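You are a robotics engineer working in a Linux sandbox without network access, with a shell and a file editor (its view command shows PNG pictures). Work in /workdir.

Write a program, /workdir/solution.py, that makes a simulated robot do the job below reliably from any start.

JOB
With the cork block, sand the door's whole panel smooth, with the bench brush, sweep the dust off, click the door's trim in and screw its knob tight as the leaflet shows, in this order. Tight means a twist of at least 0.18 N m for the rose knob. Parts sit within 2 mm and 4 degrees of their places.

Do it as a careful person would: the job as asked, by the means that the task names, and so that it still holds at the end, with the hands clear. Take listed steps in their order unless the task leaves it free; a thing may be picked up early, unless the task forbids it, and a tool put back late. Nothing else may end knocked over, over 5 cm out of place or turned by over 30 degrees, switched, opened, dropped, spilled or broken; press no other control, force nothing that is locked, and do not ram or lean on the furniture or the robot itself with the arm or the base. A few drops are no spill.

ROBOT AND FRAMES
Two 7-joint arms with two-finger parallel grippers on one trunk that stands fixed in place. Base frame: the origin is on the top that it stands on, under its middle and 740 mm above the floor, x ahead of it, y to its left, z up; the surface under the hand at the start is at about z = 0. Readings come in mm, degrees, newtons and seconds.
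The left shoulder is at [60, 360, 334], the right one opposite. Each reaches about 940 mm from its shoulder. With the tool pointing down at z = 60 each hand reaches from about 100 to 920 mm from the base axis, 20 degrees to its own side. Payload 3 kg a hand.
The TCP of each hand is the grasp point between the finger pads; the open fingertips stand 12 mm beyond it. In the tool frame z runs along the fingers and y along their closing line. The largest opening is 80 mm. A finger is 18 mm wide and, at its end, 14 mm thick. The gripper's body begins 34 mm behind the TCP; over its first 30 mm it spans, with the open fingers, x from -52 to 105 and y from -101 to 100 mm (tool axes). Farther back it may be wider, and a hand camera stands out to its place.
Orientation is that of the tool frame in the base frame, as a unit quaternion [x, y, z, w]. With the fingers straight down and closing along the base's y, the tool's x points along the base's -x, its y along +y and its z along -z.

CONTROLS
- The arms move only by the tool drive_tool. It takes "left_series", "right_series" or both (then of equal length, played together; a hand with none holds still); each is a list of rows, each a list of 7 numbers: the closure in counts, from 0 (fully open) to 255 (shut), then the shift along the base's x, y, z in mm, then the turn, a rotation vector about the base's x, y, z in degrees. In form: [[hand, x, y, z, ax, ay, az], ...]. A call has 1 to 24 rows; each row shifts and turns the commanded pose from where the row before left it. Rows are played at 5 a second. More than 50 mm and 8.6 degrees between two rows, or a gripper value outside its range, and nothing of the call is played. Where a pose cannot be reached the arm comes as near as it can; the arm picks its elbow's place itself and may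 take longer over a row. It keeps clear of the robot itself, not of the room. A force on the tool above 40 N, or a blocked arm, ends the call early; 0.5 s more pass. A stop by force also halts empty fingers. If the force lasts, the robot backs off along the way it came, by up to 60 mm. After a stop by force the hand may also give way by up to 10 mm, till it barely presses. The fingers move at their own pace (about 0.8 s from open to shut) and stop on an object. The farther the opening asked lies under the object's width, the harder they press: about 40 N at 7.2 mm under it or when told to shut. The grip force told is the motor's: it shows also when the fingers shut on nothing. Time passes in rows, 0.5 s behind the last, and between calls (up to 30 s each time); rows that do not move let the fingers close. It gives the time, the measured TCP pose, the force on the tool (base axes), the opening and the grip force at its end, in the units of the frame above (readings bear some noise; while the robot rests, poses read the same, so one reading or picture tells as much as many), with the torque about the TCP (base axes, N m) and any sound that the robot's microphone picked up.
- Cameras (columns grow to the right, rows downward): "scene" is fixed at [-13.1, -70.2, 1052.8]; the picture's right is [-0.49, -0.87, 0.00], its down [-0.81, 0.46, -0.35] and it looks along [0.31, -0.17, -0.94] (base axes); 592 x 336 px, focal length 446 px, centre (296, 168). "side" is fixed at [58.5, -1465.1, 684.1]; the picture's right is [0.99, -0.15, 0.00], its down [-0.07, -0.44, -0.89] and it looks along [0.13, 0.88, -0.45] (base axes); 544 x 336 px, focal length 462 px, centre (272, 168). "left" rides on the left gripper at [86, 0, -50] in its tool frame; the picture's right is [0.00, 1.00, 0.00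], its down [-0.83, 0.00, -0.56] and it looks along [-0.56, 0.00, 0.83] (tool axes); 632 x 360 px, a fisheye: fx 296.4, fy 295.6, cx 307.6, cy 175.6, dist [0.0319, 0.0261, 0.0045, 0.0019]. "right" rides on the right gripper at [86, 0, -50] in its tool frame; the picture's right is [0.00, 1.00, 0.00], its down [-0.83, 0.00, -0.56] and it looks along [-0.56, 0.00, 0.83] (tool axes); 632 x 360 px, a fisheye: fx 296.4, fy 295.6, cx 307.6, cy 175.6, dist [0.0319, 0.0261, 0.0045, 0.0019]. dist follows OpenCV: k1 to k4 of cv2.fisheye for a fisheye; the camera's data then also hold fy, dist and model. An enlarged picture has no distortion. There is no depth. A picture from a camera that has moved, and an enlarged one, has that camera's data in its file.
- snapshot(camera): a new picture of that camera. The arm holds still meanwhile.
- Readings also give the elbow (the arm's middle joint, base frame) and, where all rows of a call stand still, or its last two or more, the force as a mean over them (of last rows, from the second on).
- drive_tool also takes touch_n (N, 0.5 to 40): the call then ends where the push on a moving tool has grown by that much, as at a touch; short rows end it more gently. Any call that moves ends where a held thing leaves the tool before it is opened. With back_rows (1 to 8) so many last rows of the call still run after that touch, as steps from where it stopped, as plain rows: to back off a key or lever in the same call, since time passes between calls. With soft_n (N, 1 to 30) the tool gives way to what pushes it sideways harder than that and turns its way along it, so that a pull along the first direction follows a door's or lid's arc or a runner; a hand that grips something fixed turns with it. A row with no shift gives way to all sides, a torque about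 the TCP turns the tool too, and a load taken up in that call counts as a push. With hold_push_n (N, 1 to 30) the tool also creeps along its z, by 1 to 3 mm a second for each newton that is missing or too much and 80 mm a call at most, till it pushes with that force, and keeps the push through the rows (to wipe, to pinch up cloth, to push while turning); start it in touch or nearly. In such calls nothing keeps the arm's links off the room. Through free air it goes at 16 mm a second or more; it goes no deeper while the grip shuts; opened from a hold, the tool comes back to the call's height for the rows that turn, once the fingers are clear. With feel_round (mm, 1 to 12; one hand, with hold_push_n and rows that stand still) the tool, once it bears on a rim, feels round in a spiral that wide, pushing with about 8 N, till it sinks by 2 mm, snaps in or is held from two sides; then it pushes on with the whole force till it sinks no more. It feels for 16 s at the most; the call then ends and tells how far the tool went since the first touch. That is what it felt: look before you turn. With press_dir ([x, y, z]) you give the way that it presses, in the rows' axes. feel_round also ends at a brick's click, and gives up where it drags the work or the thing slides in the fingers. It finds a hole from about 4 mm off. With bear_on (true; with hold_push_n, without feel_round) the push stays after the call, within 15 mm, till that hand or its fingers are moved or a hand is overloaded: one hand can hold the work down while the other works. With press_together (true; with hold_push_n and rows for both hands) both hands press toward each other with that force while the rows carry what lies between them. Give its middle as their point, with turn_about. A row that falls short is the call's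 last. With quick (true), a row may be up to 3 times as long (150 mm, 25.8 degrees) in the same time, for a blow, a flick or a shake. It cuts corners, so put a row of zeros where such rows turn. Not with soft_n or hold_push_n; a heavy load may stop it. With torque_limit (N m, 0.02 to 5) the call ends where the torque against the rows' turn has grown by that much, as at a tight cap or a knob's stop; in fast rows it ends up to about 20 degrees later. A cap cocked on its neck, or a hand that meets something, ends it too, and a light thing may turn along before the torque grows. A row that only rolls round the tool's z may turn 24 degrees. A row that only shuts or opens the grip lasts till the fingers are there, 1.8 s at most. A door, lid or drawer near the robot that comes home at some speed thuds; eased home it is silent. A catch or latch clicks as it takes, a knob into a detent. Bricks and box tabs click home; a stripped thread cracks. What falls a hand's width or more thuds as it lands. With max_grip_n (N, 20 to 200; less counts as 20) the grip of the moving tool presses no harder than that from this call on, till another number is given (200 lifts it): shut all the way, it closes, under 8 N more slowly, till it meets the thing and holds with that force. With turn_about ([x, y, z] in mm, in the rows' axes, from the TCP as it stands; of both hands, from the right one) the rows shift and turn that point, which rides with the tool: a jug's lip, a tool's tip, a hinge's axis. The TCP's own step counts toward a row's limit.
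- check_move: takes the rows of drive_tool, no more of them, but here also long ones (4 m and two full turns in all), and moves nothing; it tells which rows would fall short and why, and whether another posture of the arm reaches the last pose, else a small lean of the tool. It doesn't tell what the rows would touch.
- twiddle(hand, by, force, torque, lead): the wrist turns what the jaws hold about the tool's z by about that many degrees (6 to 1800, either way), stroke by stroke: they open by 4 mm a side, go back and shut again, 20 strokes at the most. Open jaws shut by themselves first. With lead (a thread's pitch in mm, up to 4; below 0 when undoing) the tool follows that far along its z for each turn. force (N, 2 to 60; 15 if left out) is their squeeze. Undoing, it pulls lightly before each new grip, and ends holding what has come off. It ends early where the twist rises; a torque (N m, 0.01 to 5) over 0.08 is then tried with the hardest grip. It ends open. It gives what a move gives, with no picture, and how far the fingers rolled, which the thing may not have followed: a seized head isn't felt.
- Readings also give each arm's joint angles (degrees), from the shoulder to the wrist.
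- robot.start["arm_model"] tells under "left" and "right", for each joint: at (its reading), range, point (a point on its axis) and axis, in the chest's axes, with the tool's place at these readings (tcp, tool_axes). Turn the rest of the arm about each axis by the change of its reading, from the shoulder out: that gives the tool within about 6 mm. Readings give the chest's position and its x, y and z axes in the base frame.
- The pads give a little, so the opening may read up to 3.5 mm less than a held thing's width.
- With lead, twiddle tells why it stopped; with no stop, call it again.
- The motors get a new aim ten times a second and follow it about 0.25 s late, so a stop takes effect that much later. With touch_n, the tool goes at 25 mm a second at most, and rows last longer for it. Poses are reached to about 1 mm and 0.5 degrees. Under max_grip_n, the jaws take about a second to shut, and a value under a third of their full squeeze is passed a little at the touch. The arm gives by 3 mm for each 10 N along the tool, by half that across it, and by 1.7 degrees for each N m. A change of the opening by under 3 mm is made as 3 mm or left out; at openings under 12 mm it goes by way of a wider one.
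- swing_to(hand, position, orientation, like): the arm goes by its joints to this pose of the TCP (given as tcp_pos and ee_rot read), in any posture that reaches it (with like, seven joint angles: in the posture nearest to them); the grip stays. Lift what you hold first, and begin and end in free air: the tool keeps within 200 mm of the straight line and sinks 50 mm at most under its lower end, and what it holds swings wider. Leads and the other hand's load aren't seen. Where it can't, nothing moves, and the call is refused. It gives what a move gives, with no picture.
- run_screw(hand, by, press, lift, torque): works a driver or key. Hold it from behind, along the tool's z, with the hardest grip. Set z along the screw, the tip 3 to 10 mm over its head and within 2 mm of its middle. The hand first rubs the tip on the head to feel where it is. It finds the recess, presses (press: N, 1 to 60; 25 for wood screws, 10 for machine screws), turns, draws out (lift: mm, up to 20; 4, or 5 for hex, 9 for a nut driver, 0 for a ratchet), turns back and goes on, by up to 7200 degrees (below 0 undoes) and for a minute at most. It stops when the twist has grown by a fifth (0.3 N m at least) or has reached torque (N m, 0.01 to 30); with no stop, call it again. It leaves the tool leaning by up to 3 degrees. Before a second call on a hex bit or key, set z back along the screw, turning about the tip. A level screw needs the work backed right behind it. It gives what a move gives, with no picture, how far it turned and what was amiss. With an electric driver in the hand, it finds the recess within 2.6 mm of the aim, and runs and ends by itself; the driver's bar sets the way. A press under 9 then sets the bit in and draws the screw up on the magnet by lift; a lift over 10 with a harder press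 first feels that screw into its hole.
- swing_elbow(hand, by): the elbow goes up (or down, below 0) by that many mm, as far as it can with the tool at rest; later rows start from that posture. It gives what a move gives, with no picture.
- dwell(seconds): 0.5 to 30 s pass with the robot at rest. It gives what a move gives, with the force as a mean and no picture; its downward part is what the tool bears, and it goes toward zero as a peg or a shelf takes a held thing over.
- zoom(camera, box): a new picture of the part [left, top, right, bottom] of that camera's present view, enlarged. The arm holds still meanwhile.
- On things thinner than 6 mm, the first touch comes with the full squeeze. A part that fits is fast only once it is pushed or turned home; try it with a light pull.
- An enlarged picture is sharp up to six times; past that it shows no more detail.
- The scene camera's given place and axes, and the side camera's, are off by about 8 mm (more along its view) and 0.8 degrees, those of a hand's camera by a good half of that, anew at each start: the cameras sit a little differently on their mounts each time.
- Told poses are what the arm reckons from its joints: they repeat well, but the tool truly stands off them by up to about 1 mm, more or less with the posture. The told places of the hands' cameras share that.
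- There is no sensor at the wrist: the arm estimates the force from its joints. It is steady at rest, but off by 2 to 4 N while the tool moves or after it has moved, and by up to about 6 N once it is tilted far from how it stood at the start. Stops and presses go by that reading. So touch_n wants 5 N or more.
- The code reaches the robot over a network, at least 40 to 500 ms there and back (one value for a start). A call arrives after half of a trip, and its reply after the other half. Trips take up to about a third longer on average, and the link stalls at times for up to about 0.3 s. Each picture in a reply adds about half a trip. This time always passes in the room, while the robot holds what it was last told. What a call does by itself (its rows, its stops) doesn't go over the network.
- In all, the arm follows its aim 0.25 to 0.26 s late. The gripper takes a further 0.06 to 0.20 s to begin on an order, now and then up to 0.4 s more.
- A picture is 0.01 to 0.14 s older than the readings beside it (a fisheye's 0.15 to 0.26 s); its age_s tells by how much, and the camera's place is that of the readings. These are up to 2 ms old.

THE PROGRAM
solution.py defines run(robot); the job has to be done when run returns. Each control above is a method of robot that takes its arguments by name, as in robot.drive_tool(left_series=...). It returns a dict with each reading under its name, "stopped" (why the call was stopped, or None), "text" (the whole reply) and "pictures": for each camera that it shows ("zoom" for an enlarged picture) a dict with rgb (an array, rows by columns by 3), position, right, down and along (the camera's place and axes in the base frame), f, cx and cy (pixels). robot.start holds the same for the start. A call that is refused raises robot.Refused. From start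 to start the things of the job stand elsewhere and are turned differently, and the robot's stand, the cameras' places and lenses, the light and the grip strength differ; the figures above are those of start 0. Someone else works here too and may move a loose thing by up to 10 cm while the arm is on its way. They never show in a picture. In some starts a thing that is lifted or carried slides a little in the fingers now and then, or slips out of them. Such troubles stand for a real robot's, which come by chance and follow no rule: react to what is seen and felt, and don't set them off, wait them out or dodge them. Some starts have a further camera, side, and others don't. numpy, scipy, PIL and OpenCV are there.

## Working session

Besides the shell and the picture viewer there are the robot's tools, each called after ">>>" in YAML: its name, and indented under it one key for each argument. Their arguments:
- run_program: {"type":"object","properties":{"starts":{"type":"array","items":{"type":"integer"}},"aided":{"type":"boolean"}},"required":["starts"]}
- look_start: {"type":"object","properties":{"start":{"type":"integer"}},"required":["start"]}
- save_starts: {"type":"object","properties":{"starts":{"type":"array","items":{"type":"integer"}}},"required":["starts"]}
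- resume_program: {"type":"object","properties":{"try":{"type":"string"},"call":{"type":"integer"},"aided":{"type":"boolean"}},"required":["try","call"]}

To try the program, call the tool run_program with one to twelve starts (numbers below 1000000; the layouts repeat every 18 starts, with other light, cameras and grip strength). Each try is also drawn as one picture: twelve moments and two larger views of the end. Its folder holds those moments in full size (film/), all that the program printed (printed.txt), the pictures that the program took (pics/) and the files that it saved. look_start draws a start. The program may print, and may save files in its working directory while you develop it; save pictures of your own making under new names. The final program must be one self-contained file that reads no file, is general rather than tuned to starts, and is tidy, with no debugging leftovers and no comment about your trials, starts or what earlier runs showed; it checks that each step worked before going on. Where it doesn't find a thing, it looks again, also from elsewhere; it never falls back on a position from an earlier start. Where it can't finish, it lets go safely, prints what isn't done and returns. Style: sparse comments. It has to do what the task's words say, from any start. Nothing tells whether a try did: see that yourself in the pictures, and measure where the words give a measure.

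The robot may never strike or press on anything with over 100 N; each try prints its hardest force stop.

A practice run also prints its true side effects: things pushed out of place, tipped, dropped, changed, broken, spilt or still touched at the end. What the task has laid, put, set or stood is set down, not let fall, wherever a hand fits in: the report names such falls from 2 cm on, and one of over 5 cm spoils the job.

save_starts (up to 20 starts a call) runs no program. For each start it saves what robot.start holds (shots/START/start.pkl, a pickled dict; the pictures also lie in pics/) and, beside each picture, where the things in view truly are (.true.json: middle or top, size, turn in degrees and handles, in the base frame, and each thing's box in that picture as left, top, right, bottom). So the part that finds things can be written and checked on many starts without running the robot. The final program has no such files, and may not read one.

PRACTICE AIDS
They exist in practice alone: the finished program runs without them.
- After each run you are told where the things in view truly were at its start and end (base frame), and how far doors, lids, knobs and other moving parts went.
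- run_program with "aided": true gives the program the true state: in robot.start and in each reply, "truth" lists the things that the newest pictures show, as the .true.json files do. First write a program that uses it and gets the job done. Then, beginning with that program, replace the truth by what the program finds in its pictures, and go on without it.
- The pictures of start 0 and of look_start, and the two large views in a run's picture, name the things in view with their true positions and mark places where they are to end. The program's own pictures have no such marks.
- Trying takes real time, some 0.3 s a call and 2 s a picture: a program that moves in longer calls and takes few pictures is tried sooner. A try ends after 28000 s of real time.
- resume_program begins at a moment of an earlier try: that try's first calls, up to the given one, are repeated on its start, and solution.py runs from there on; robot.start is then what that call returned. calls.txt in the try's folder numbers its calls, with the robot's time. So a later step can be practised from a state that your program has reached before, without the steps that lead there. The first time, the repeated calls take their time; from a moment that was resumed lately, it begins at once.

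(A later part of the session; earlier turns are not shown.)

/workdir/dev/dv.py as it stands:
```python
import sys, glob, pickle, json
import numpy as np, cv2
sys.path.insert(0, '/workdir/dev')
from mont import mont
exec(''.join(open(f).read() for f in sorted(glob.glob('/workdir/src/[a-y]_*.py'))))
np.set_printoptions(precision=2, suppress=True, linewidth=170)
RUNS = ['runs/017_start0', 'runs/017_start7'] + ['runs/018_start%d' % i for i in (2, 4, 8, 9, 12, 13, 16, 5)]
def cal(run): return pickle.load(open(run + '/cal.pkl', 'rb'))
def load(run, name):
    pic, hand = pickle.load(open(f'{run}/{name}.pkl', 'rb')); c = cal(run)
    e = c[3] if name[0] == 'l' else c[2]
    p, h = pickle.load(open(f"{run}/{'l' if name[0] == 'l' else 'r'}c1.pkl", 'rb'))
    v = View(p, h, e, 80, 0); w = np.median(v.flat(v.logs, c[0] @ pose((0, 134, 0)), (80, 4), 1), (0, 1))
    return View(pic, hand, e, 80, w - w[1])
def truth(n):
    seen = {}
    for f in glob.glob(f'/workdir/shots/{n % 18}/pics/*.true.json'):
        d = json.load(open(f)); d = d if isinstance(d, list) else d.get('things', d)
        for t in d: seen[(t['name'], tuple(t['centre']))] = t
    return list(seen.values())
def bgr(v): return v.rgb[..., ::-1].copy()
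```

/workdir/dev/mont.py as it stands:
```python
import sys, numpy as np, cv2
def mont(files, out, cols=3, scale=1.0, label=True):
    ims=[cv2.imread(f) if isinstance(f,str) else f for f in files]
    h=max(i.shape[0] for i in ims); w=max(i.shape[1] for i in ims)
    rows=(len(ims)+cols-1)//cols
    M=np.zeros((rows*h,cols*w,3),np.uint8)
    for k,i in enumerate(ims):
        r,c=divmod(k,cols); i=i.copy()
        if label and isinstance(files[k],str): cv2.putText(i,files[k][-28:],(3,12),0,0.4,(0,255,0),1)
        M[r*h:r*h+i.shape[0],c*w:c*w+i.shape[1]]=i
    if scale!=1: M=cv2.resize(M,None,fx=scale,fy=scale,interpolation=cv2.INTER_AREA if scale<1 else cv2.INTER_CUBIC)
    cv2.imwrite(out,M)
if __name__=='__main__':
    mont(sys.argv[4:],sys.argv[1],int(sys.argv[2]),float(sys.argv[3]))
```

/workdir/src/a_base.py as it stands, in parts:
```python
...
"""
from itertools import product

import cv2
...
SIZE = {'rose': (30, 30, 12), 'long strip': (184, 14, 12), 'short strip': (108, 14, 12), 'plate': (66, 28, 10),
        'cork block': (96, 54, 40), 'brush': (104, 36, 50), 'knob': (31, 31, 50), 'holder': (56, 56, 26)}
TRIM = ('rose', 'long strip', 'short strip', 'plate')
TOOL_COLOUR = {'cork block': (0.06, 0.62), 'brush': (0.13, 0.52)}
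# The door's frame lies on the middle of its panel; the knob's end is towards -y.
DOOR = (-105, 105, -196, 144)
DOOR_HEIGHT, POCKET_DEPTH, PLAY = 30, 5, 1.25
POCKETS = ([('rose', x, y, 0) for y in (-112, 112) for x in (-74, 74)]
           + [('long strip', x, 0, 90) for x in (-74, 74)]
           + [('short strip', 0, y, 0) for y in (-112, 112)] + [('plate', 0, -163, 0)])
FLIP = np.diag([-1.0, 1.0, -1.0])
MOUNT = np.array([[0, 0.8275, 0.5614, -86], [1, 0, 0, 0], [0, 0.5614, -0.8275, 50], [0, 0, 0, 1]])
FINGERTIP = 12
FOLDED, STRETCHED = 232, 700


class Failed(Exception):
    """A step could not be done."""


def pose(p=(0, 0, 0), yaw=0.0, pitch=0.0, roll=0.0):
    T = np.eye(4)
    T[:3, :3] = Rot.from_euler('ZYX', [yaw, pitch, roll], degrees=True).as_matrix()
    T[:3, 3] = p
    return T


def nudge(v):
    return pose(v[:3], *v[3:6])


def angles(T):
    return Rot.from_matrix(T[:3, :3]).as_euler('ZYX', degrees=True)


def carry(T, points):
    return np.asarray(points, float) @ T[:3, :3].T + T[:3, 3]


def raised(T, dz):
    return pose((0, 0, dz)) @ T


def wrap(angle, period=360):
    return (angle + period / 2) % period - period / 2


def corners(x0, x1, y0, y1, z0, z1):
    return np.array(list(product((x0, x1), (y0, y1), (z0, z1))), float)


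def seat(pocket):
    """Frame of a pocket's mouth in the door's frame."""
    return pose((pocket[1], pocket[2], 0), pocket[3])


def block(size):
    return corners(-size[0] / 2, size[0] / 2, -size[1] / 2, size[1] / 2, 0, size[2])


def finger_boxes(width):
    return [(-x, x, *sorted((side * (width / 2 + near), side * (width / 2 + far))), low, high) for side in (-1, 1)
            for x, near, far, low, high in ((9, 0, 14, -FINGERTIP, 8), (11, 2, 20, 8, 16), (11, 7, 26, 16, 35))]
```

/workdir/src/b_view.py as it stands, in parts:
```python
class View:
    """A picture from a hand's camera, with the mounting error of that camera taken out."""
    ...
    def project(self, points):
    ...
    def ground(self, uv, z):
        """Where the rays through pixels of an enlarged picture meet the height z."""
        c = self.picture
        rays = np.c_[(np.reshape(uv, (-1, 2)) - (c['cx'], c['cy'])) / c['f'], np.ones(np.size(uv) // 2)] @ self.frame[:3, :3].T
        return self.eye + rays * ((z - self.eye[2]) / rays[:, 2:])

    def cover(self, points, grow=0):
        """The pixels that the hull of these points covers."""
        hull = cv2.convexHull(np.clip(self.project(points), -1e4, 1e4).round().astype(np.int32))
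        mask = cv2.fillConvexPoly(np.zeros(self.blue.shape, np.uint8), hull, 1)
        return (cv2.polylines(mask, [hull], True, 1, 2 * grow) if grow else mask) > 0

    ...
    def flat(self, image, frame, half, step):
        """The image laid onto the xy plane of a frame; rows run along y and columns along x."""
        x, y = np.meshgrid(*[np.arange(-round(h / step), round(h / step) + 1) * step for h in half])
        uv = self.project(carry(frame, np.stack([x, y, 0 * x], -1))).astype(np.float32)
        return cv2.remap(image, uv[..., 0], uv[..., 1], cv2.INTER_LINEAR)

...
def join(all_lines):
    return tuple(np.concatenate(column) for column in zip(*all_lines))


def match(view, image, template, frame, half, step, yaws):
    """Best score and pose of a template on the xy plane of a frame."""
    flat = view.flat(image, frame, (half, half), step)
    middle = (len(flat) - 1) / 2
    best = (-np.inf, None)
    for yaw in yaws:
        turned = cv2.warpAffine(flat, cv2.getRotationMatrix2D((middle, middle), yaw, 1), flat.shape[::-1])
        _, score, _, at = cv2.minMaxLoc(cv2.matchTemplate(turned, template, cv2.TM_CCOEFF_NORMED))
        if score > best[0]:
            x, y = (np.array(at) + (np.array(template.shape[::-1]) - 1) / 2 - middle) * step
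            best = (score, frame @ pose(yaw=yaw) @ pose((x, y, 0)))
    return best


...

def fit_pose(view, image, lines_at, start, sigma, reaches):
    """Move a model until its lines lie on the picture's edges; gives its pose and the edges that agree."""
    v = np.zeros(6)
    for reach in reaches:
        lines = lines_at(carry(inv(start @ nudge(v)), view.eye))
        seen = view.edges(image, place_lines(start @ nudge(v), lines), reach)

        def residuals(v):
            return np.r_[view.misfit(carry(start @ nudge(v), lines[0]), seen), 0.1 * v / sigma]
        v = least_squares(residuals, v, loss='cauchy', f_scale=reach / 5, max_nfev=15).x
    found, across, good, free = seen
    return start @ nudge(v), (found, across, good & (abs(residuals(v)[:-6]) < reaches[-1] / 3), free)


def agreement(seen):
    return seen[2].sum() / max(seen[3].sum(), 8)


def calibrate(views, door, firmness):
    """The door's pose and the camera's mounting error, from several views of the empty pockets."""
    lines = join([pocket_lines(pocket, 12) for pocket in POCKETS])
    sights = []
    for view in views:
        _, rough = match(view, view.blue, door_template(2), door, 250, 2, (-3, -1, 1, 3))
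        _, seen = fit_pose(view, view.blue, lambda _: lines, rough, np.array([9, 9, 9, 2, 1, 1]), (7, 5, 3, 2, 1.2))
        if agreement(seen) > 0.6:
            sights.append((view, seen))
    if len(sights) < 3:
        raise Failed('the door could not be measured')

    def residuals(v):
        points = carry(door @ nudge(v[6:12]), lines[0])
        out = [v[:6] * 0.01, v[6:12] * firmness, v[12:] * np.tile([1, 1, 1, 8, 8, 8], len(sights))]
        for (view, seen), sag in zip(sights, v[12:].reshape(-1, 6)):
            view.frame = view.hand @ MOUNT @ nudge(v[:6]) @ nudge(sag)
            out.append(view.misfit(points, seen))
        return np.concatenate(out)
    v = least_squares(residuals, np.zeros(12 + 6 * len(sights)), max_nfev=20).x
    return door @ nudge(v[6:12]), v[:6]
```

View /workdir/dev/m1.png

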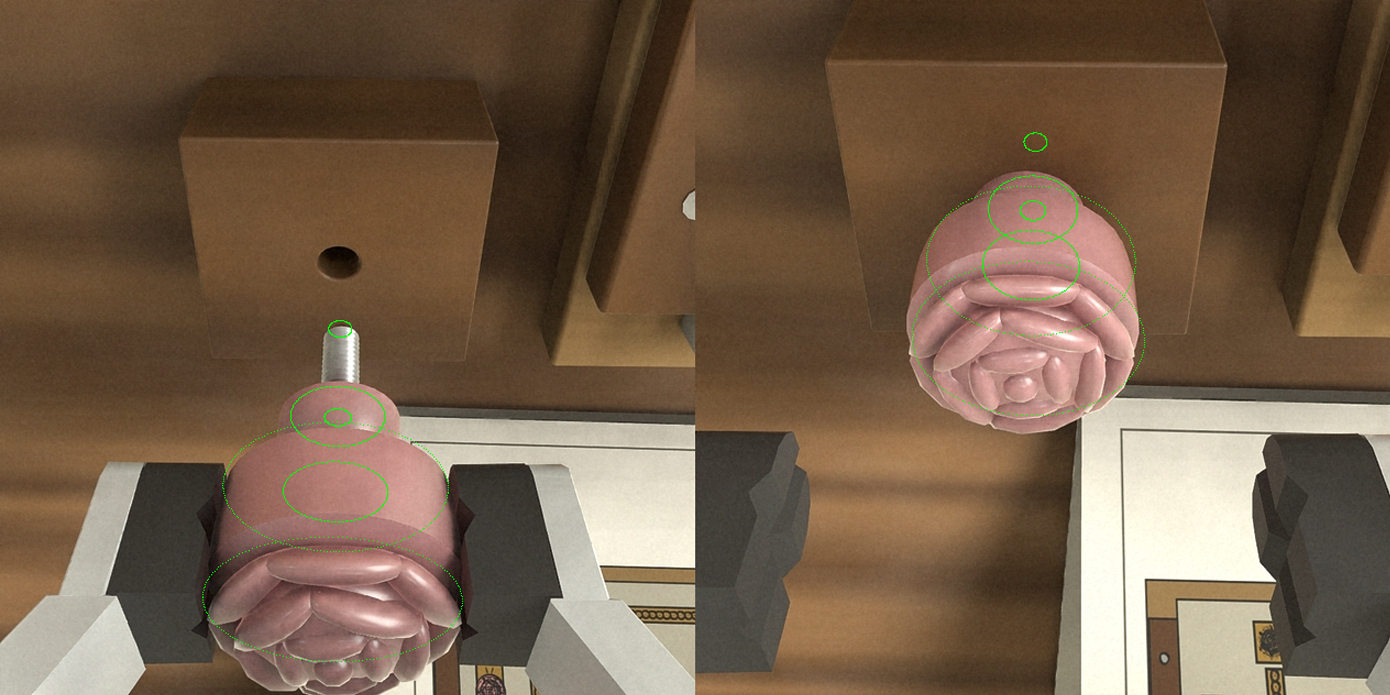

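```bash
cd /workdir; python3 - <<'E'
import re
s=open('src/a_base.py').read()
s=s.replace("from itertools import product\n","from collections import namedtuple\nfrom functools import partial\nfrom itertools import product\n")
s=s.replace("TOOL_COLOUR = {'cork block': (0.06, 0.62), 'brush': (0.13, 0.52)}\n","TOOLS = ('cork block', 'brush')\nRELIEF = {'rose': 8, 'long strip': 4, 'short strip': 4, 'plate': 1}\nHEAD_RADIUS, HEAD_HEIGHT, STUD_RADIUS, STUD_LENGTH = 15.5, 39, 2.5, 18\n")
s=s.replace("DOOR = (-105, 105, -196, 144)\n","DOOR, JIG, PANEL = (-105, 105, -196, 144), (-118, 118, -232, 180), (52.5, 90)\n")
s=s.replace("('long strip', x, 0, 90)","('long strip', x, 0, -90)")
s=s.replace("FINGERTIP = 12\nFOLDED, STRETCHED = 232, 700\n","""FINGERTIP = 12
HAND_BOXES = [(-20, 20, -103, 103, 34, 125), (20, 54, -18, 18, 46, 88), (-108, -20, -15, 15, 50, 100),
              (-50, 50, -90, 90, 115, 160), (-50, 50, -50, 50, 160, 290)]
FOLDED, STRETCHED = 232, 700
HIGH, CLOSE_UP = 360, 110

Thing = namedtuple('Thing', 'kind pose')
""")
s=s.replace('''def block(size):
    return corners(-size[0] / 2, size[0] / 2, -size[1] / 2, size[1] / 2, 0, size[2])
''','''def box_of(kind):
    length, width, height = SIZE[kind]
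    return -length / 2, length / 2, -width / 2, width / 2, 0, height + RELIEF.get(kind, 0)


def block(size):
    return corners(-size[0] / 2, size[0] / 2, -size[1] / 2, size[1] / 2, 0, size[2])


def grid(*axes):
    return np.stack(np.meshgrid(*axes), -1).reshape(-1, len(axes)).astype(float)
''')
open('src/a_base.py','w').write(s)

s=open('src/b_view.py').read()
s=s.replace("def match(view, image, template, frame, half, step, yaws):","def match(view, image, template, frame, half, step, yaws, method=cv2.TM_CCOEFF_NORMED):")
s=s.replace("cv2.matchTemplate(turned, template, cv2.TM_CCOEFF_NORMED)","cv2.matchTemplate(turned, template, method)")
s=s.replace('''def fit_pose(view, image, lines_at, start, sigma, reaches):
    """Move a model until its lines lie on the picture's edges; gives its pose and the edges that agree."""
    v = np.zeros(6)
    for reach in reaches:
''','''def fit_pose(view, stages, lines_at, start, sigma):
    """Move a model until its lines lie on the edges of each (image, reach); gives its pose and the edges that agree."""
    v = np.zeros(6)
    for image, reach in stages:
''')
s=s.replace("0.1 * v / sigma]\n        v = least_squares(residuals, v, loss='cauchy', f_scale=reach / 5, max_nfev=15).x","0.1 * v / sigma]\n        v = least_squares(residuals, v, loss='cauchy', f_scale=reach / 5, x_scale=np.minimum(sigma, 1), max_nfev=20).x")
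s=s.replace("< reaches[-1] / 3), free)","< reach / 3), free)")
s=s.replace("_, seen = fit_pose(view, view.blue, lambda _: lines, rough, np.array([9, 9, 9, 2, 1, 1]), (7, 5, 3, 2, 1.2))","_, seen = fit_pose(view, product([view.blue], (7, 5, 3, 2, 1.2)), lambda _: lines, rough, (9, 9, 9, 2, 1, 1))")
open('src/b_view.py','w').write(s)
E
cat > src/c_arm.py <<'E'


class Arm:
    def __init__(self, robot, side):
        self.robot, self.side = robot, side
        self.shoulder = np.add(robot.start['arm_model'][side]['point'][1], robot.start['chest position'])
        outward = np.sign(self.shoulder[1])
        self.rest = pose((self.shoulder[0] + 280, self.shoulder[1] + 260 * outward, HIGH), 30 * outward, 20)
        self.error, self.white = np.zeros(6), np.zeros(3)
        self.closure, self.load, self.heard = 0, None, ''
        self.read(robot.start)

    def read(self, reply):
        self.reply = reply
        self.pose = pose(reply[self.side + '_tcp_pos'])
        self.pose[:3, :3] = Rot.from_quat(reply[self.side + '_ee_rot']).as_matrix() @ FLIP
        self.width = reply[self.side + '_grip_width']
        self.heard += str(reply.get('heard', ''))
        return reply

    def bearing(self, p):
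        return np.degrees(np.arctan2(p[1] - self.shoulder[1], p[0] - self.shoulder[0]))

    def stretch(self, T):
        """Distance from shoulder to wrist with the elbow up, and the hand's twist off the arm's plane."""
        x, y, z = (carry(T, (0, 0, 207)) - self.shoulder) @ T[:3, :3]
        return np.hypot(np.hypot(x, y) - 88, z), np.degrees(np.arctan2(y, x))

    def strain(self, T):
        distance, twist = self.stretch(T)
        return max(FOLDED - distance, 0) / 2 + max(distance - STRETCHED, 0) * 2 + max(abs(twist) - 100, 0) + abs(twist) / 40

    def unfolded(self, T):
        """The pose, pushed away from the shoulder as far as the elbow needs."""
        outward = pose(carry(pose(yaw=self.bearing(T[:3, 3])), (2, 0, 0)))
        while self.stretch(T)[0] < FOLDED:
            T = outward @ T
        return T

    def path(self, start, target, step=40, detour=False):
        """Poses on the straight way to a target; with detour, bowed round the space too near the shoulder."""
        ends = np.array([[*T[:3, 3], *angles(T)] for T in (start, target)])
        for end in ends:
            end[3] = self.bearing(end) + wrap(end[3] - self.bearing(end))
        change = ends[1] - ends[0]
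        count = int(max(norm(change[:3]) / step, norm(change[3:]) / 7.5)) + 1
        poses = [nudge(v) for v in np.linspace(*ends, count + 1)[1:-1]]
        return [self.unfolded(T) if detour else T for T in poses] + [target]

    def play(self, rows, **options):
        """Play rows; tells whether one of the options ended them, and fails on any other stop."""
        series = [[self.closure, *map(float, row)] for row in rows]
        for i in range(0, len(series), 24):
            stopped = self.read(self.robot.drive_tool(**{self.side + '_series': series[i:i + 24]}, **options))['stopped']
            if self.load and self.width < self.load.width - 5:
                kind, self.load = self.load.kind, None
                raise Failed(f'the {kind} slipped out of the fingers')
            if stopped and not options:
                raise Failed(stopped)
            if stopped:
                return True
        return False

    def follow(self, poses, **options):
        rows = []
        for a, b in zip([self.pose] + poses, poses):
            row = np.r_[b[:3, 3] - a[:3, 3], Rot.from_matrix(b[:3, :3] @ a[:3, :3].T).as_rotvec(degrees=True)]
            parts = int(max(norm(row[:3]) / 49, norm(row[3:]) / 8.5)) + 1
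            rows += [row / parts] * parts
        return self.play(rows + [np.zeros(6)], **options)

    def move(self, target, step=40, detour=False, **options):
        return self.follow(self.path(self.pose, target, step, detour), **options)

    def settle(self, target, points, tolerance):
        """Hop down onto a pose until these points of the hand stand there; the joints stick in small side steps."""
        for _ in range(8):
            self.follow([raised(target, 7), raised(target, 7), raised(target, 3), target])
            if norm((carry(self.pose, points) - carry(target, points))[:, :2], axis=1).max() < tolerance:
                return

    def press(self, force, count, **options):
        return self.play(np.zeros((count, 6)), hold_push_n=force, press_dir=[0, 0, -1], **options)

    def open_to(self, width, **options):
        self.load = None
        self.closure = int(np.clip(255 * (1 - width / 80), 0, 255))
        self.play([np.zeros(6)], **options)

    def aim(self, point, distance, yaw, pitch):
        """The hand's pose from which its camera looks at a point."""
        T = pose(yaw=yaw, pitch=pitch)
        T[:3, 3] = point - carry(T @ MOUNT, (0, 0, distance))
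        return self.unfolded(T)

    def snapshot(self):
        return View(self.robot.snapshot(camera=self.side)['pictures'][self.side], self.pose, self.error, self.width, self.white)

    def zoom(self, points):
        """An enlarged picture that takes in these points."""
        lens = self.robot.start['pictures'][self.side]
        view = View(lens, self.pose, self.error, self.width, self.white)
        view.frame = self.pose @ MOUNT @ nudge(self.error)
        uv = view.project(points)
        size = np.array(lens['rgb'].shape[1::-1])
        half = np.clip(np.ptp(uv, axis=0).max() / 2, 50, size.min() / 2)
        middle = np.clip((uv.min(0) + uv.max(0)) / 2, half, size - half)
        reply = self.robot.zoom(camera=self.side, box=[int(v) for v in (*(middle - half), *(middle + half))])
        return View(reply['pictures']['zoom'], self.pose, self.error, self.width, self.white)
E
cat > src/d_things.py <<'E'


def box_lines(size, eye):
    """The outline of a box as seen from a point in its own frame."""
    limits = np.array([block(size).min(0), block(size).max(0)])
    facing = np.array([eye < limits[0], eye > limits[1]])
    rows = []
    for k, a, b in product(range(3), (0, 1), (0, 1)):
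        i, j = (k + 1) % 3, (k + 2) % 3
        if facing[a, i] != facing[b, j]:
            for s in np.linspace(limits[0, k] + 1.5, limits[1, k] - 1.5, min(int(size[k] / 1.5), 40)):
                point, outward = np.zeros(3), np.zeros(3)
                point[[k, i, j]] = s, limits[a, i], limits[b, j]
                outward[[i, j]] = 2 * a - 1, 2 * b - 1
                rows.append((point, np.eye(3)[k], outward))
    return tuple(np.array(rows).transpose(1, 0, 2))


def arc_lines(radius, z, degrees):
    outward = np.array([pose(yaw=a)[:3, 0] for a in degrees])
    return outward * radius + (0, 0, z), np.cross((0, 0, 1), outward), outward


def blobs(mask, least):
    """Masks of the connected patches of at least so many pixels."""
    clean = cv2.morphologyEx(mask.astype(np.uint8), cv2.MORPH_OPEN, np.ones((3, 3)))
    count, labels, stats, _ = cv2.connectedComponentsWithStats(cv2.morphologyEx(clean, cv2.MORPH_CLOSE, np.ones((3, 3))))
    return [labels == i for i in range(1, count) if stats[i, cv2.CC_STAT_AREA] >= least]


def pixels(mask):
    return np.argwhere(mask)[:, ::-1].astype(float)


def pixel_size(view, z):
    return (view.eye[2] - z) / view.picture['f']


def footprint(view, mask, z):
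    """Pose, length and width of the smallest rectangle round a patch."""
    middle, sides, yaw = cv2.minAreaRect(view.ground(pixels(mask), z)[:, :2].astype(np.float32))
    return pose((*middle, z), wrap(yaw + 90 * (sides[1] > sides[0]), 180)), max(sides), min(sides)


def fit_trim(view, mask, floor):
    """The trim that best explains a gold patch lying at this height, if any does."""
    rough, length, width = footprint(view, mask, floor + 6)
    image = -view.gold * cv2.dilate(mask.astype(np.uint8), np.ones((7, 7)))
    best = (0.8, None)
    for kind in TRIM:
        size = SIZE[kind]
        if -5 < length - size[0] < 28 and -5 < width - size[1] < 28:
            T, seen = fit_pose(view, product([image], (8, 6, 2 + 4 * pixel_size(view, floor))), partial(box_lines, size),
                               raised(rough, -6), (20, 20, 1e-3, 40, 1e-3, 1e-3))
            covered = view.cover(carry(T, block(size))) & ~view.hidden
            overlap = (covered & mask).sum() / (covered | mask).sum()
            if overlap > best[0] and agreement(seen) > 0.7:
                best = (overlap, Thing(kind, pose(T[:3, 3], wrap(angles(T)[0], 90 if kind == 'rose' else 180))))
    return best[1]


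def find_tool(view, kind, floor, centre, half):
    """The cork block by its grain, the brush by the colour of its back."""
    scale = 1 / pixel_size(view, floor)
    yellow = cv2.GaussianBlur(view.yellow, (0, 0), 1.5 * scale)
    if kind == 'brush':
        likeness = np.exp(-((yellow - 0.13) / 0.055) ** 2)
    else:
        grey = np.log(view.rgb.astype(np.float32).mean(2) + 4)
        grain = abs(cv2.GaussianBlur(grey, (0, 0), 0.7 * scale) - cv2.GaussianBlur(grey, (0, 0), 1.8 * scale))
        grain = cv2.medianBlur(np.clip(grain * 5000, 0, 255).astype(np.uint8), 2 * int(5 * scale) + 1)
        likeness = np.clip((grain - np.median(grain)) / 30, 0, 1) * np.exp(-((yellow - 0.05) / 0.1) ** 4)
    image = (likeness * (view.warm > 0.35) * ~view.hidden).astype(np.float32)
    length, width, height = SIZE[kind]
    T = pose((*centre[:2], floor + height - 3))
    for reach, step, yaws in ((half, 3, range(-90, 90, 6)), (80, 1, range(-5, 6))):
        top = np.pad(np.ones((round(width / step), round(length / step)), np.float32), 12 // step)
        score, T = match(view, image, np.where(top, 1 / top.sum(), -1 / (1 - top).sum()), T, reach, step, yaws, cv2.TM_CCORR)
    return score, Thing(kind, raised(T, 3 - height))


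def find_knob(view, floor):
    """The knob standing in its holder, by the middle of its pink head."""
    foot = floor + SIZE['holder'][2] - STUD_LENGTH
    pink = (view.yellow < -0.17) & (view.warm > 0.1) & ~view.hidden
    for mask in blobs(pink, 300 / pixel_size(view, floor) ** 2):
        middle = view.ground(pixels(mask).mean(0), foot + HEAD_HEIGHT)[0]
        if 26 < footprint(view, mask, foot + HEAD_HEIGHT)[2] < 44:
            return [Thing('knob', pose((*middle[:2], foot)))]
    return []


def find_leaflet(view, floor):
    """Points on a leaflet that leans back from its front edge, and on the wall behind it."""
    frame, step = pose((*view.eye[:2], floor)), 4
    paper = view.flat(((view.warm < 0.2) & (abs(view.yellow) < 0.12)).astype(np.float32), frame, (330, 330), step)
    clear = view.flat((~view.hidden).astype(np.float32), frame, (330, 330), step) > 0.5
    middle = len(paper) // 2
    feet = []
    for row in range(len(paper)):
        for column in range(middle, len(paper) - 15):
            if paper[row, column] > 0.5 and paper[row, column:column + 15].mean() > 0.5:
                if clear[row, column - 3:column + 1].all():
                    feet.append((column - middle, row - middle, 0))
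                break
    feet = carry(frame, np.reshape(feet, (-1, 3)) * step)
    near = abs(feet[:, None] - feet[None]).max(2) < 3.5 * step
    feet = feet[near.sum(1) >= 4]
    heights = np.arange(0, 266, 12)
    return (feet[:, None] + np.outer(heights, (0.51, 0, 1))).reshape(-1, 3)


def find_clutter(view, floor):
    """Points on whatever else differs from the bench; a long patch counts as a post at its near end."""
    bench = cv2.medianBlur(np.clip(view.warm * 100, 0, 255).astype(np.uint8), 101) / 100
    gold = view.gold > 0.38
    points = [view.ground(pixels(mask)[::7], floor + 14) for mask in blobs(gold & ~view.hidden, 100)]
    for mask in blobs((view.warm > bench + 0.3) & ~gold & ~view.hidden, 300):
        shadow = view.ground(pixels(mask), floor) - view.eye
        outward = pose(yaw=np.degrees(np.arctan2(*shadow.mean(0)[1::-1])))
        (near, left, _), (far, right, _) = np.percentile(shadow @ outward[:3, :3], (0, 100), axis=0)
        radius = min(right - left, far - near, 30) / 2
        height = (view.eye[2] - floor) * max(1 - (near + radius) / max(far - radius, 1), 0) + 10
        post = grid(near + np.linspace(0, 2 * radius, 5), (left + right) / 2 * near / far + np.linspace(-radius, radius, 5),
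                    np.arange(0, height, 10))
        points.append(carry(outward, post) + (*view.eye[:2], floor))
    return np.concatenate(points + [np.zeros((0, 3))])
E
cat > /tmp/b.py <<'E'
exec(open('dev/dv.py').read())
import time
NAMES={'corner rose':'rose','long beading strip':'long strip','short beading strip':'short strip','leaf backplate':'plate','cork block':'cork block','bench brush':'brush','rose knob':'knob'}
def cmp(f,tr):
    c=[t for t in tr if NAMES.get(t['name'])==f[0]]
    t=min(c,key=lambda t:norm(np.array(t['centre'][:2])-f[1][:2,3]))
    yaw=t['yaw']+90*(t['size'][1]>t['size'][0])
    return '%s(%.0f,%.0f,%.0f)'%(f[0][:2],*(f[1][:2,3]-t['centre'][:2]),wrap(angles(f[1])[0]-yaw,90 if f[0]=='rose' else 180))
for r in RUNS:
    n=int(r.split('start')[1]); tr=truth(n)
    out=[]
    for nm in ('lz','tz'):
        v=load(r,nm); t0=time.time(); door=cal(r)[0]
        for m in blobs((v.gold>0.38)&~v.hidden,120):
            f=fit_trim(v,m,0)
            if f: out.append(cmp(f,tr))
        for k in find_knob(v,0): out.append(cmp(k,tr))
        for k in TOOLS:
            s,f=find_tool(v,k,0,v.eye,400); out.append('%.2f:'%s+cmp(f,tr))
        v.hidden|=v.cover(carry(door,corners(*JIG,-30,0)),3)
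        lf=find_leaflet(v,0); feet=lf[lf[:,2]==0]
        seg=np.split(feet,np.where(np.diff(feet[:,1])>12)[0]+1)
        out.append(' '.join('L[%.0f,%.0f..%.0f,%.0f]'%(*s[0,:2],*s[-1,:2]) for s in seg if len(s)))
        c=find_clutter(v,0); c=c[c[:,2]>25]
        if len(c): out.append('P%s'%c[c[:,2].argmax()].round())
    print(n,' '.join(out),'%.1f'%(time.time()-t0))
    t=[t for t in tr if t['name']=='door leaflet'][0]; print('    ',carry(pose((*t['centre'][:2],0),t['yaw']+90),[(-96,-210,0),(-96,210,0)])[:,:2].round().tolist())
E
python3 /tmp/b.py
```

```text
0 sh(-1,-1,1) sh(-1,-1,0) lo(2,-1,0) ro(-0,-1,1) lo(1,-1,1) ro(1,-1,0) ro(2,1,1) ro(2,2,-1) 0.30:co(124,459,-8) 0.12:br(217,533,-65) L[500,-152..500,-136] L[532,192..520,228] P[282. 226.  50.] pl(-0,-0,0) kn(1,0,-90) 0.69:co(-1,3,2) 0.76:br(2,2,0) L[470,-882..482,-730] L[490,-550..490,-474] L[494,-386..494,-374] P[ 459. -437.  110.] 0.2
     [[482.0, -550.0], [496.0, -130.0]]
7 sh(-1,1,-1) lo(1,-1,-0) lo(1,-2,-0) ro(1,-0,-0) ro(1,-1,1) ro(2,0,0) ro(1,-1,-0) 0.30:co(124,461,8) 0.08:br(238,532,-76) L[517,-124..517,-60] L[521,192..521,212] P[285. 227.  60.] pl(1,0,2) kn(-1,0,60) 0.65:co(-1,1,2) 0.74:br(1,1,1) L[474,-881..474,-733] 0.2
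     [[514.0, -478.0], [514.0, -58.0]]
2 sh(-1,-0,0) lo(1,-1,0) ro(-1,1,-0) lo(1,1,1) ro(1,1,0) ro(1,1,0) ro(2,2,1) 0.31:co(119,475,-20) 0.15:br(130,526,-79) L[504,-109..508,-41] L[520,195..520,223] P[283. 227.  60.] pl(0,-1,-1) kn(-1,-1,87) 0.72:co(-2,2,0) 0.79:br(1,0,-1) L[471,-879..471,-731] L[491,-387..495,-375] P[ 465. -422.   80.] 0.2
     [[485.0, -460.0], [507.0, -40.0]]
4 lo(-1,0,-0) sh(-2,1,0) lo(-1,0,-0) sh(-2,1,0) ro(-1,1,1) ro(-1,1,-1) ro(0,2,1) ro(-0,2,-0) 0.31:co(228,472,-27) 0.18:br(20,556,-84) L[508,-193..508,-181] L[508,-149..508,-1] L[520,195..520,231] P[281. 228.  60.] pl(2,-1,1) kn(-1,-1,-51) 0.67:co(-5,-0,2) 0.75:br(1,-0,0) L[478,-881..478,-821] L[478,-757..478,-733] 0.2
     [[506.0, -419.0], [506.0, 1.0]]
8 sh(-2,-0,-0) lo(0,-0,0) lo(-1,-0,0) ro(-1,0,-1) ro(-1,1,-1) ro(0,2,2) ro(1,0,0) 0.30:co(38,415,-88) 0.12:br(-53,565,87) L[478,-150..478,-66] L[522,194..518,278] P[282. 227.  60.] kn(0,-0,-63) 0.70:co(0,1,2) 0.75:br(1,0,-1) L[478,-886..478,-834] L[478,-758..486,-730] P[ 454. -445.  110.] 0.2
     [[470.0, -483.0], [478.0, -63.0]]
9 sh(-1,0,0) sh(-1,-0,-1) lo(-1,-1,0) lo(-1,-1,0) ro(-0,-0,-0) ro(0,-0,0) ro(0,-1,1) ro(0,-1,-1) 0.32:co(247,741,-16) 0.17:br(83,465,60) L[504,-151..520,-31] L[520,193..520,225] L[520,245..520,273] P[284. 226.  60.] pl(1,-3,1) kn(-1,-2,76) 0.67:co(0,2,1) 0.73:br(6,-2,-1) L[476,-885..476,-733] P[ 462. -420.   80.] 0.2
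     [[473.0, -444.0], [516.0, -26.0]]
12 lo(1,-2,-0) sh(1,-1,0) lo(2,-2,-0) ro(1,-0,0) ro(2,-2,0) ro(2,-1,0) ro(1,-0,2) 0.31:co(390,732,4) 0.19:br(-44,508,78) L[483,-152..483,-100] L[523,192..519,220] P[284. 226.  60.] kn(1,-0,-89) 0.56:co(-1,0,1) 0.75:br(3,-2,-1) L[474,-881..474,-733] L[486,-513..486,-477] P[ 451. -456.  130.] 0.2
     [[480.0, -516.0], [480.0, -96.0]]
13 lo(-0,1,0) lo(0,1,0) ro(-0,1,1) ro(-0,1,0) ro(0,1,0) ro(0,2,-0) 0.29:co(163,475,5) 0.17:br(-160,434,62) L[493,-192..493,-180] L[497,-148..501,12] L[521,192..521,276] P[283. 227.  50.] pl(0,-1,1) kn(-2,-1,-81) 0.68:co(-1,-0,-1) 0.80:br(-1,-3,-2) L[472,-888..472,-732] P[ 473. -386.   30.] 0.2
     [[484.0, -406.0], [498.0, 14.0]]
16 lo(1,-0,0) sh(-1,0,1) sh(-1,-1,0) lo(0,0,1) ro(-1,1,0) ro(-1,1,1) ro(0,2,-0) ro(-1,1,-0) 0.30:co(101,458,7) 0.15:br(-25,533,76) L[521,194..521,238] P[282. 226.  50.] pl(0,-1,-1) kn(-1,-1,-86) 0.66:co(-0,0,-2) 0.78:br(0,-2,-2) L[474,-892..474,-732] L[502,-576..498,-480] L[494,-388..494,-376] 0.2
     [[501.0, -580.0], [487.0, -160.0]]
5 lo(-1,-0,-0) sh(-3,0,0) lo(-0,-0,-0) ro(-2,1,1) ro(-1,1,-1) ro(-1,0,-2) ro(-1,1,1) 0.31:co(217,443,8) 0.22:br(52,516,-79) L[487,-193..487,-181] L[487,-149..491,-17] L[519,195..519,227] P[282. 228.  60.] kn(-1,0,88) 0.67:co(-4,1,0) 0.71:br(1,0,0) L[476,-881..472,-733] P[ 461. -421.   90.] 0.2
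     [[477.0, -434.0], [491.0, -14.0]]
```

```bash
cd /workdir; cat > /tmp/c.py <<'E'
exec(open('dev/dv.py').read())
for r in RUNS:
    out=[]
    for nm in ('lz','tz'):
        v=load(r,nm); door=cal(r)[0]
        v.hidden|=v.cover(carry(door,corners(*JIG,-30,0)),3)
        lf=find_leaflet(v,0); feet=lf[lf[:,2]==0]
        seg=np.split(feet,np.where(np.diff(feet[:,1])>12)[0]+1)
        for s in seg:
            at=lambda im,d: np.median(map_coordinates(im,v.project(s+[d,0,0]).T[::-1],order=0))
            out.append('[y%.0f L %.2f %.2f Y %.2f]'%(s[0,1],at(v.light,12)-np.median(v.light),at(v.light,12)-at(v.light,-20),at(v.yellow,-20)))
    print(' '.join(out))
    v=load(r,'tz')
    for mask in blobs((v.gold>0.38)&~v.hidden,900):
        rough, length, width = footprint(v, mask, 6)
        image = -v.gold * cv2.dilate(mask.astype(np.uint8), np.ones((7, 7))); size=SIZE['plate']
        T, seen = fit_pose(v, product([image], (8, 6, 2 + 4 * pixel_size(v, 0))), partial(box_lines, size),raised(rough, -6), (20, 20, 1e-3, 40, 1e-3, 1e-3))
        covered = v.cover(carry(T, block(size))) & ~v.hidden
        print('      plate %.1f %.1f ov %.2f ag %.2f'%(length,width,(covered & mask).sum() / (covered | mask).sum(),agreement(seen)))
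E
python3 /tmp/c.py
```

```text
[y-152 L 0.52 0.70 Y -0.05] [y192 L 0.50 1.01 Y -0.06] [y-882 L 0.56 0.66 Y 0.11] [y-550 L 0.79 0.91 Y -0.05] [y-386 L 0.80 0.79 Y -0.04]
      plate 68.9 32.4 ov 0.93 ag 0.88
[y-124 L 0.59 0.58 Y -0.02] [y192 L 0.48 0.96 Y -0.06] [y-881 L 0.45 0.57 Y 0.10]
      plate 72.5 32.3 ov 0.94 ag 0.84
[y-109 L 0.58 0.73 Y -0.06] [y195 L 0.47 0.97 Y -0.05] [y-879 L 0.58 0.63 Y 0.12] [y-387 L 0.78 0.73 Y -0.02]
      plate 69.6 31.2 ov 0.93 ag 0.91
[y-193 L 0.43 0.45 Y -0.01] [y-149 L 0.50 0.61 Y -0.05] [y195 L 0.47 1.01 Y -0.04] [y-881 L 0.50 0.61 Y 0.12] [y-757 L 0.33 0.48 Y 0.04]
      plate 71.2 32.8 ov 0.95 ag 1.00
[y-150 L 0.47 0.72 Y -0.04] [y194 L 0.55 1.00 Y -0.06] [y-886 L 0.54 0.75 Y 0.11] [y-758 L 0.45 0.59 Y 0.03]
      plate 68.0 30.7 ov 0.92 ag 0.58
[y-151 L 0.59 0.66 Y -0.03] [y193 L 0.63 1.03 Y -0.06] [y245 L 0.65 1.01 Y -0.06] [y-885 L 0.51 0.63 Y 0.12]
      plate 73.3 31.3 ov 0.93 ag 0.71
[y-152 L 0.59 0.99 Y -0.07] [y192 L 0.51 0.99 Y -0.05] [y-881 L 0.51 0.64 Y 0.10] [y-513 L 0.77 0.89 Y -0.06]
      plate 68.3 31.9 ov 0.93 ag 0.69
[y-192 L 0.66 0.86 Y -0.04] [y-148 L 0.50 0.72 Y -0.07] [y192 L 0.51 1.01 Y -0.05] [y-888 L 0.48 0.57 Y 0.10]
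      plate 71.8 32.0 ov 0.94 ag 0.83
[y194 L 0.64 1.07 Y -0.06] [y-892 L 0.31 0.44 Y 0.11] [y-576 L 0.76 0.97 Y -0.05] [y-388 L 0.76 0.82 Y -0.02]
      plate 73.1 31.8 ov 0.93 ag 0.82
[y-193 L 0.41 0.73 Y -0.03] [y-149 L 0.60 0.79 Y -0.06] [y195 L 0.60 1.02 Y -0.05] [y-881 L 0.55 0.63 Y 0.10]
      plate 68.6 31.1 ov 0.89 ag 0.53
```

```bash
cd /workdir; python3 - <<'E'
s=open('src/d_things.py').read()
s=s.replace("T, seen = fit_pose(view, product([image]","T, _ = fit_pose(view, product([image]").replace("                               raised(rough, -6), (20","                            raised(rough, -6), (20")
s=s.replace("if overlap > best[0] and agreement(seen) > 0.7:","if overlap > best[0]:")
a=s.index("def find_leaflet"); b=s.index("def find_clutter")
s=s[:a]+'''def find_leaflets(view, door):
    """Points on the leaflets, which lean back from where their paper meets the bench."""
    frame, step = pose((*view.eye[:2], door[2, 3] - DOOR_HEIGHT)), 4
    paper = (view.warm < 0.2) & (abs(view.yellow) < 0.12) & ~view.cover(carry(door, corners(*DOOR, 0, 0)), 5)
    bench = (view.warm > 0.25) & (cv2.GaussianBlur(view.yellow, (0, 0), 2) < np.median(view.yellow) + 0.04) & ~view.hidden
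    paper, bench = (view.flat(mask.astype(np.float32), frame, (400, 400), step) for mask in (paper, bench))
    middle = len(paper) // 2
    feet = []
    for row in range(len(paper)):
        for column in middle + np.flatnonzero(paper[row, middle:] > 0.5):
            if paper[row, column:column + 15].sum() > 7:
                if bench[row, column - 5:column].sum() > 2:
                    feet.append((column - middle, row - middle, 0))
                break
    feet = np.reshape(feet, (-1, 3))
    straight = (abs(feet[:, None] - feet[None]) <= (1, 3, 0)).all(2).sum(1) >= 4
    return (carry(frame, feet[straight] * step)[:, None] + np.outer(np.arange(0, 266, 12), (0.51, 0, 1))).reshape(-1, 3)


'''+s[b:]
s=s.replace("bench = cv2.medianBlur(np.clip(view.warm * 100, 0, 255).astype(np.uint8), 101) / 100","bench = np.maximum(cv2.medianBlur(np.clip(view.warm * 100, 0, 255).astype(np.uint8), 101) / 100, np.median(view.warm))")
open('src/d_things.py','w').write(s)
E
cat > src/e_scene.py <<'E'


def surface(T, box, gap=5):
    """Points on the top and the sides of a box."""
    points = grid(*[np.linspace(low, high, int((high - low) / gap) + 2) for low, high in np.reshape(box, (3, 2))])
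    return carry(T, points[(points == box[1::2]).any(1) | (points == box[::2])[:, :2].any(1)])


def clearance(T, boxes, points):
    """Distance from the nearest point to the boxes of a frame; below zero where a point lies inside one."""
    limits = np.reshape(boxes, (-1, 3, 2))
    local = carry(inv(T), points)
    local = local[((local > limits.min((0, 2)) - 20) & (local < limits.max((0, 2)) + 20)).all(1), None]
    out = np.maximum(limits[..., 0] - local, local - limits[..., 1])
    return (norm(np.maximum(out, 0), axis=2) + np.minimum(out.max(2), 0)).min(initial=20)


def crowding(T, width, points):
    return max(10 - clearance(T, HAND_BOXES + finger_boxes(width), points), 0) ** 2 / 4


class Scene:
    """The door, what has been fitted to it, and what the last survey showed round it."""

    def __init__(self, door):
        self.door, self.floor = door, door[2, 3] - DOOR_HEIGHT
        self.fitted, self.things, self.leaflets = [], [], {}
        self.clutter = np.zeros((0, 3))

    def over_door(self, p):
        x, y, _ = carry(inv(self.door), p)
        return DOOR[0] < x < DOOR[1] and DOOR[2] < y < DOOR[3]

    def hide(self, view, things, grow):
        for thing in things:
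            view.hidden |= view.cover(carry(thing.pose, corners(*box_of(thing.kind))), grow)

    def find(self, view, kinds, centre, half):
        """The loose things of these kinds that a view shows."""
        self.hide(view, self.fitted, 3)
        things = find_knob(view, self.floor) if 'knob' in kinds else []
        for kind in set(kinds) & set(TOOLS):
            score, thing = find_tool(view, kind, self.floor, centre, half)
            things += [thing] * (score > 0.45)
        if set(kinds) & set(TRIM):
            for mask in blobs((view.gold > 0.38) & ~view.hidden, 500 / pixel_size(view, self.floor) ** 2):
                on_door = self.over_door(view.ground(pixels(mask).mean(0), self.door[2, 3] + 6)[0])
                things.append(fit_trim(view, mask, self.floor + DOOR_HEIGHT * on_door))
        return [thing for thing in things if thing and thing.kind in kinds]

    def update(self, view, spot):
        self.leaflets[spot] = find_leaflets(view, self.door)
        self.things = self.find(view, SIZE, view.eye, 400)
        self.things += [Thing('holder', pose((*thing.pose[:2, 3], self.floor))) for thing in self.things if thing.kind == 'knob']
        self.hide(view, self.things, 5)
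        view.hidden |= view.cover(carry(self.door, corners(*JIG, -DOOR_HEIGHT, 0)), 5)
        self.clutter = find_clutter(view, self.floor)

    def obstacles(self, but=None):
        points = [surface(self.door, (*JIG, -DOOR_HEIGHT, 0), 8), self.clutter, *self.leaflets.values()]
        points += [surface(thing.pose, box_of(thing.kind)) for thing in self.things + self.fitted if thing is not but]
        return np.concatenate(points)


# For each kind: how high over its underside the fingertips end, how the hand may be turned and shifted on it.
GRIPS = {'rose': (4, (0, 90, 180, 270), (0,)),
         'long strip': (4, (0, 180), (-15, -30, 0)),
         'short strip': (4, (0, 180), (0, -15, 15, -30, 30)),
         'plate': (3.5, (0, 90, 180, 270), (0,)),
         'cork block': (14, (0, 180), (0,)),
         'brush': (27, (0, 180), (0,)),
         'knob': (29, range(0, 360, 30), (0,))}

Grip = namedtuple('Grip', 'kind hand width opening')
Plan = namedtuple('Plan', 'cost arm thing grip place')


def grips(kind):
    """Ways to hold a thing, each with its cost; a grip gives the hand's pose in the thing's frame."""
    tips, yaws, shifts = GRIPS[kind]
    for yaw, shift, pitch, gap in product(yaws, shifts, (0,) if kind == 'knob' else (0, 10, 20, 28, 35), (9, 5)):
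        hand = pose(yaw=yaw) @ pose((shift, 0, 0), 0, pitch)
        hand[2, 3] = tips - carry(hand, (9, 0, -FINGERTIP))[2]
        width = SIZE[kind][yaw % 180 == 0]
        cost = abs(pitch - 17) / 10 + abs(shift - shifts[0]) / 10 + (gap < 9) + (width > 60)
        yield cost, Grip(kind, hand, width, min(width + 2 * gap, 80))


def plans(arm, thing, places, obstacles):
    """Ways for an arm to take a thing to one of some places; earlier places are preferred."""
    for cost, grip in grips(thing.kind):
        pick = thing.pose @ grip.hand
        cost += max(arm.strain(raised(pick, dz)) for dz in (0, CLOSE_UP))
        if cost > 60:
            continue
        cost += max(crowding(raised(pick, dz), width, obstacles) for dz, width in ((0, grip.opening), (50, 80), (CLOSE_UP, 80)))
        for k, place in enumerate(places):
            put = place @ grip.hand
            turn = abs(wrap(angles(put)[0] - arm.bearing(put[:3, 3])) - wrap(angles(pick)[0] - arm.bearing(pick[:3, 3])))
            strain = max(arm.strain(raised(put, dz)) for dz in (0, 40))
            if cost + strain < 90:
                crowded = crowding(raised(put, 8), grip.width + 8, obstacles)
                yield Plan(cost + strain + crowded + 8 * (k > 0) + turn / 100, arm, thing, grip, place)
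E
cat > /tmp/d.py <<'E'
exec(open('dev/dv.py').read())
import time
NAMES={'corner rose':'rose','long beading strip':'long strip','short beading strip':'short strip','leaf backplate':'plate','cork block':'cork block','bench brush':'brush','rose knob':'knob','knob holder':'holder'}
class R: start=pickle.load(open('shots/0/start.pkl','rb'))
arms=[Arm(R,'left'),Arm(R,'right')]
def scene(n):
    sc=Scene(pose((335,-284,30)))
    for t in truth(n):
        k=NAMES.get(t['name'])
        if k and not any(th.kind==k and norm(th.pose[:2,3]-t['centre'][:2])<3 for th in sc.things):
            yaw=t['yaw']+90*(t['size'][1]>t['size'][0])
            sc.things.append(Thing(k,pose((*t['centre'][:2],t['foot_top_z'][0]),wrap(yaw,90 if k=='rose' else 180))))
        if t['name']=='door leaflet':
            p=grid([0],np.arange(-210,211,5),np.arange(0,266,12)); p[:,0]=-96+0.51*p[:,2]
            sc.leaflets[0]=carry(pose((*t['centre'][:2],0),t['yaw']+90),p)
    p=grid([0],np.arange(190,500,5),np.arange(0,266,12)); p[:,0]=518+0.51*p[:,2]; sc.leaflets[1]=p
    sc.clutter=np.concatenate([surface(pose((260,235,0)),(-15,15,-15,15,0,110))]+[surface(pose((x,165,0)),(-11,11,-11,11,0,14)) for x in (245,305,365)])
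    return sc
for n in range(18):
    sc=scene(n); out=[]; t0=time.time()
    jobs=[(k,[sc.door]) for k in TOOLS]+[(p[0],[sc.door@seat(p)@pose(yaw=a) for a in range(0,360,90 if p[0]=='rose' else 180)]) for p in POCKETS]+[('knob',[sc.door@pose((0,-163,-6),a) for a in range(0,360,30)])]
    for kind,places in jobs:
        ps=[p for th in sc.things if th.kind==kind for a in arms for p in plans(a,th,places,sc.obstacles(th))]
        if not ps: out.append(kind[:2]+' NONE'); continue
        p=min(ps,key=lambda p:p.cost)
        out.append('%s%s %.0f/%.0f/%.0f%s'%(kind[:2],p.arm.side[0].upper(),p.cost,angles(p.grip.hand)[0],angles(p.grip.hand)[1],'' if p.place is places[0] else '*'))
        if kind in TRIM:
            sc.things=[t for t in sc.things if t is not p.thing]; sc.fitted.append(Thing(kind,raised(p.place,-5)))
    print(n,' '.join(out),'%.1f'%(time.time()-t0))
E
python3 /tmp/d.py
```

```text
0 coR 7/0/10 brR 2/0/20 roL 3/-90/0 roR 1/0/20 roR 2/90/20 roL 3/-90/20 loL 5/0/10 loL 11/0/10 shR 2/0/20 shR 3/0/20 plR 2/0/20 knR 20/60/0 8.5
1 coR 39/0/20 brR 2/0/20 roL 3/-90/0 roR 4/90/20 roL 3/-90/20 roR 3/90/10 loL 2/0/20 loL 31/0/10 shR 2/0/20 shR 3/0/20 plR 4/-90/20 knR 19/0/0 7.2
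2 coR 5/0/10 brR 2/0/20 roL 4/-90/0 roR 3/0/20 roR 2/90/20 roR 3/90/20 loL 2/0/20 loL 41/0/0 shR 3/0/20 shL 3/0/20 plR 11/0/10 knR 20/60/0 7.1
3 coR 57/0/28 brR 3/0/20 roL 4/-90/0 roR 5/0/10 roL 1/-90/20 ro NONE loL 2/0/20 loR 37/0/20 shR 1/0/20 shL 3/0/20 plR 2/0/20 knR 20/-60/0 6.6
4 coR 37/0/10 brR 3/0/20 roL 3/-90/0 roR 1/0/20 roL 2/-90/20 roR 5/90/28 loL 3/0/20 loL 42/0/0 shR 3/0/20 shR 3/0/10 plR 2/0/20 knR 19/-60/0 6.7
5 coR 28/0/20 brR 3/0/20 roL 3/-90/0 roR 2/0/20 roR 3/90/28 roL 3/-90/0 loL 6/0/10 loL 4/0/10 shR 3/0/20 shL 3/0/20 plR 2/0/20 knR 20/0/0 6.9
6 coR 32/0/20 brR 2/0/20 roL 3/-90/0 roR 1/0/10 roR 2/90/20 roR 3/90/20 loL 3/0/20 loR 49/0/20 shR 4/0/20 shL 3/0/20 plR 2/0/10 knR 19/30/0 7.3
7 coR 10/0/10 brR 3/0/20 roR 3/0/35 roR 2/0/10 roR 2/90/20 roL 2/-90/20 loL 8/0/20 loL 42/0/0 shR 2/0/20 shL 3/0/20 plR 4/-90/20 knR 19/-30/0 7.5
8 coR 52/0/20 brR 3/0/20 roR 2/0/35 roR 2/0/20 roR 2/90/20 roR 5/90/10 loL 2/0/20 loL 34/0/10 shR 3/0/20 shL 3/0/20 plR 6/0/10 knR 19/-30/0 7.0
9 coR 3/0/20 brR 24/0/35 roR 4/0/35 roR 3/90/20 roR 2/90/20 roR 4/90/28 loL 3/0/20 loL 27/0/20 shR 2/0/20 shR 3/0/20 plR 1/0/20 knR 19/0/0 6.6
10 coR 8/0/10 brR 3/0/20 roL 3/-90/0 roR 2/0/20 roL 2/-90/20 roL 2/-90/20 loL 5/0/10 loL 6/0/10 shR 2/0/20 shL 3/0/20 plR 2/0/20 knR 19/0/0 8.1
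11 coR 13/0/20 brR 2/0/20 roR 2/0/35 roR 2/0/20 roL 1/-90/20 roR 3/90/10 loL 3/0/10 loL 13/0/10 shR 2/0/20 shR 3/0/20 plR 4/-90/20 knR 19/0/0 7.2
12 coR 4/0/35 brR 3/0/20 roL 3/-90/0 roR 4/90/20 roL 2/-90/10 roL 9/-90/20 loL 3/0/20 loL 15/0/10 shR 3/0/20 shL 10/0/28 plR 17/-90/20 knR 20/-60/0 7.8
13 coR 2/0/20 brR 3/0/20 roL 4/-90/0 roR 2/0/20 roR 2/90/20 roL 3/0/10 loL 3/0/20 loL 22/0/0 shR 3/0/20 shL 3/0/20 plR 1/0/20 knR 20/-30/0 7.9
14 coR 29/0/28 brR 2/0/20 roL 4/-90/0 roR 2/0/20 roR 2/90/20 roR 7/90/35 loL 3/0/20 loL 42/0/0 shR 3/0/20 shL 3/0/20 plR 2/0/20 knR 19/-60/0 7.9
15 coR 2/0/20 brR 3/0/20 roL 3/-90/0 roR 2/0/20 roL 2/-90/20 roR 8/90/28 loL 3/0/20 loL 40/180/20* shR 3/0/20 shL 3/0/20 plR 4/-90/20 knR 20/-60/0 8.1
16 coR 8/0/20 brR 3/0/20 roL 2/-90/0 roR 2/0/20 roR 2/90/20 roL 4/-90/28 loL 2/0/20 loL 39/0/20 shR 3/0/20 shL 3/0/20 plR 9/-90/28 knR 20/-60/0 7.9
17 coR 58/0/20 brR 3/0/20 roL 3/-90/0 roR 3/0/0 roR 2/90/20 roR 25/90/28 loL 3/0/20 loR 41/0/20 shR 3/0/20 shL 4/0/20 plR 4/-90/20 knR 19/-30/0 7.5
```

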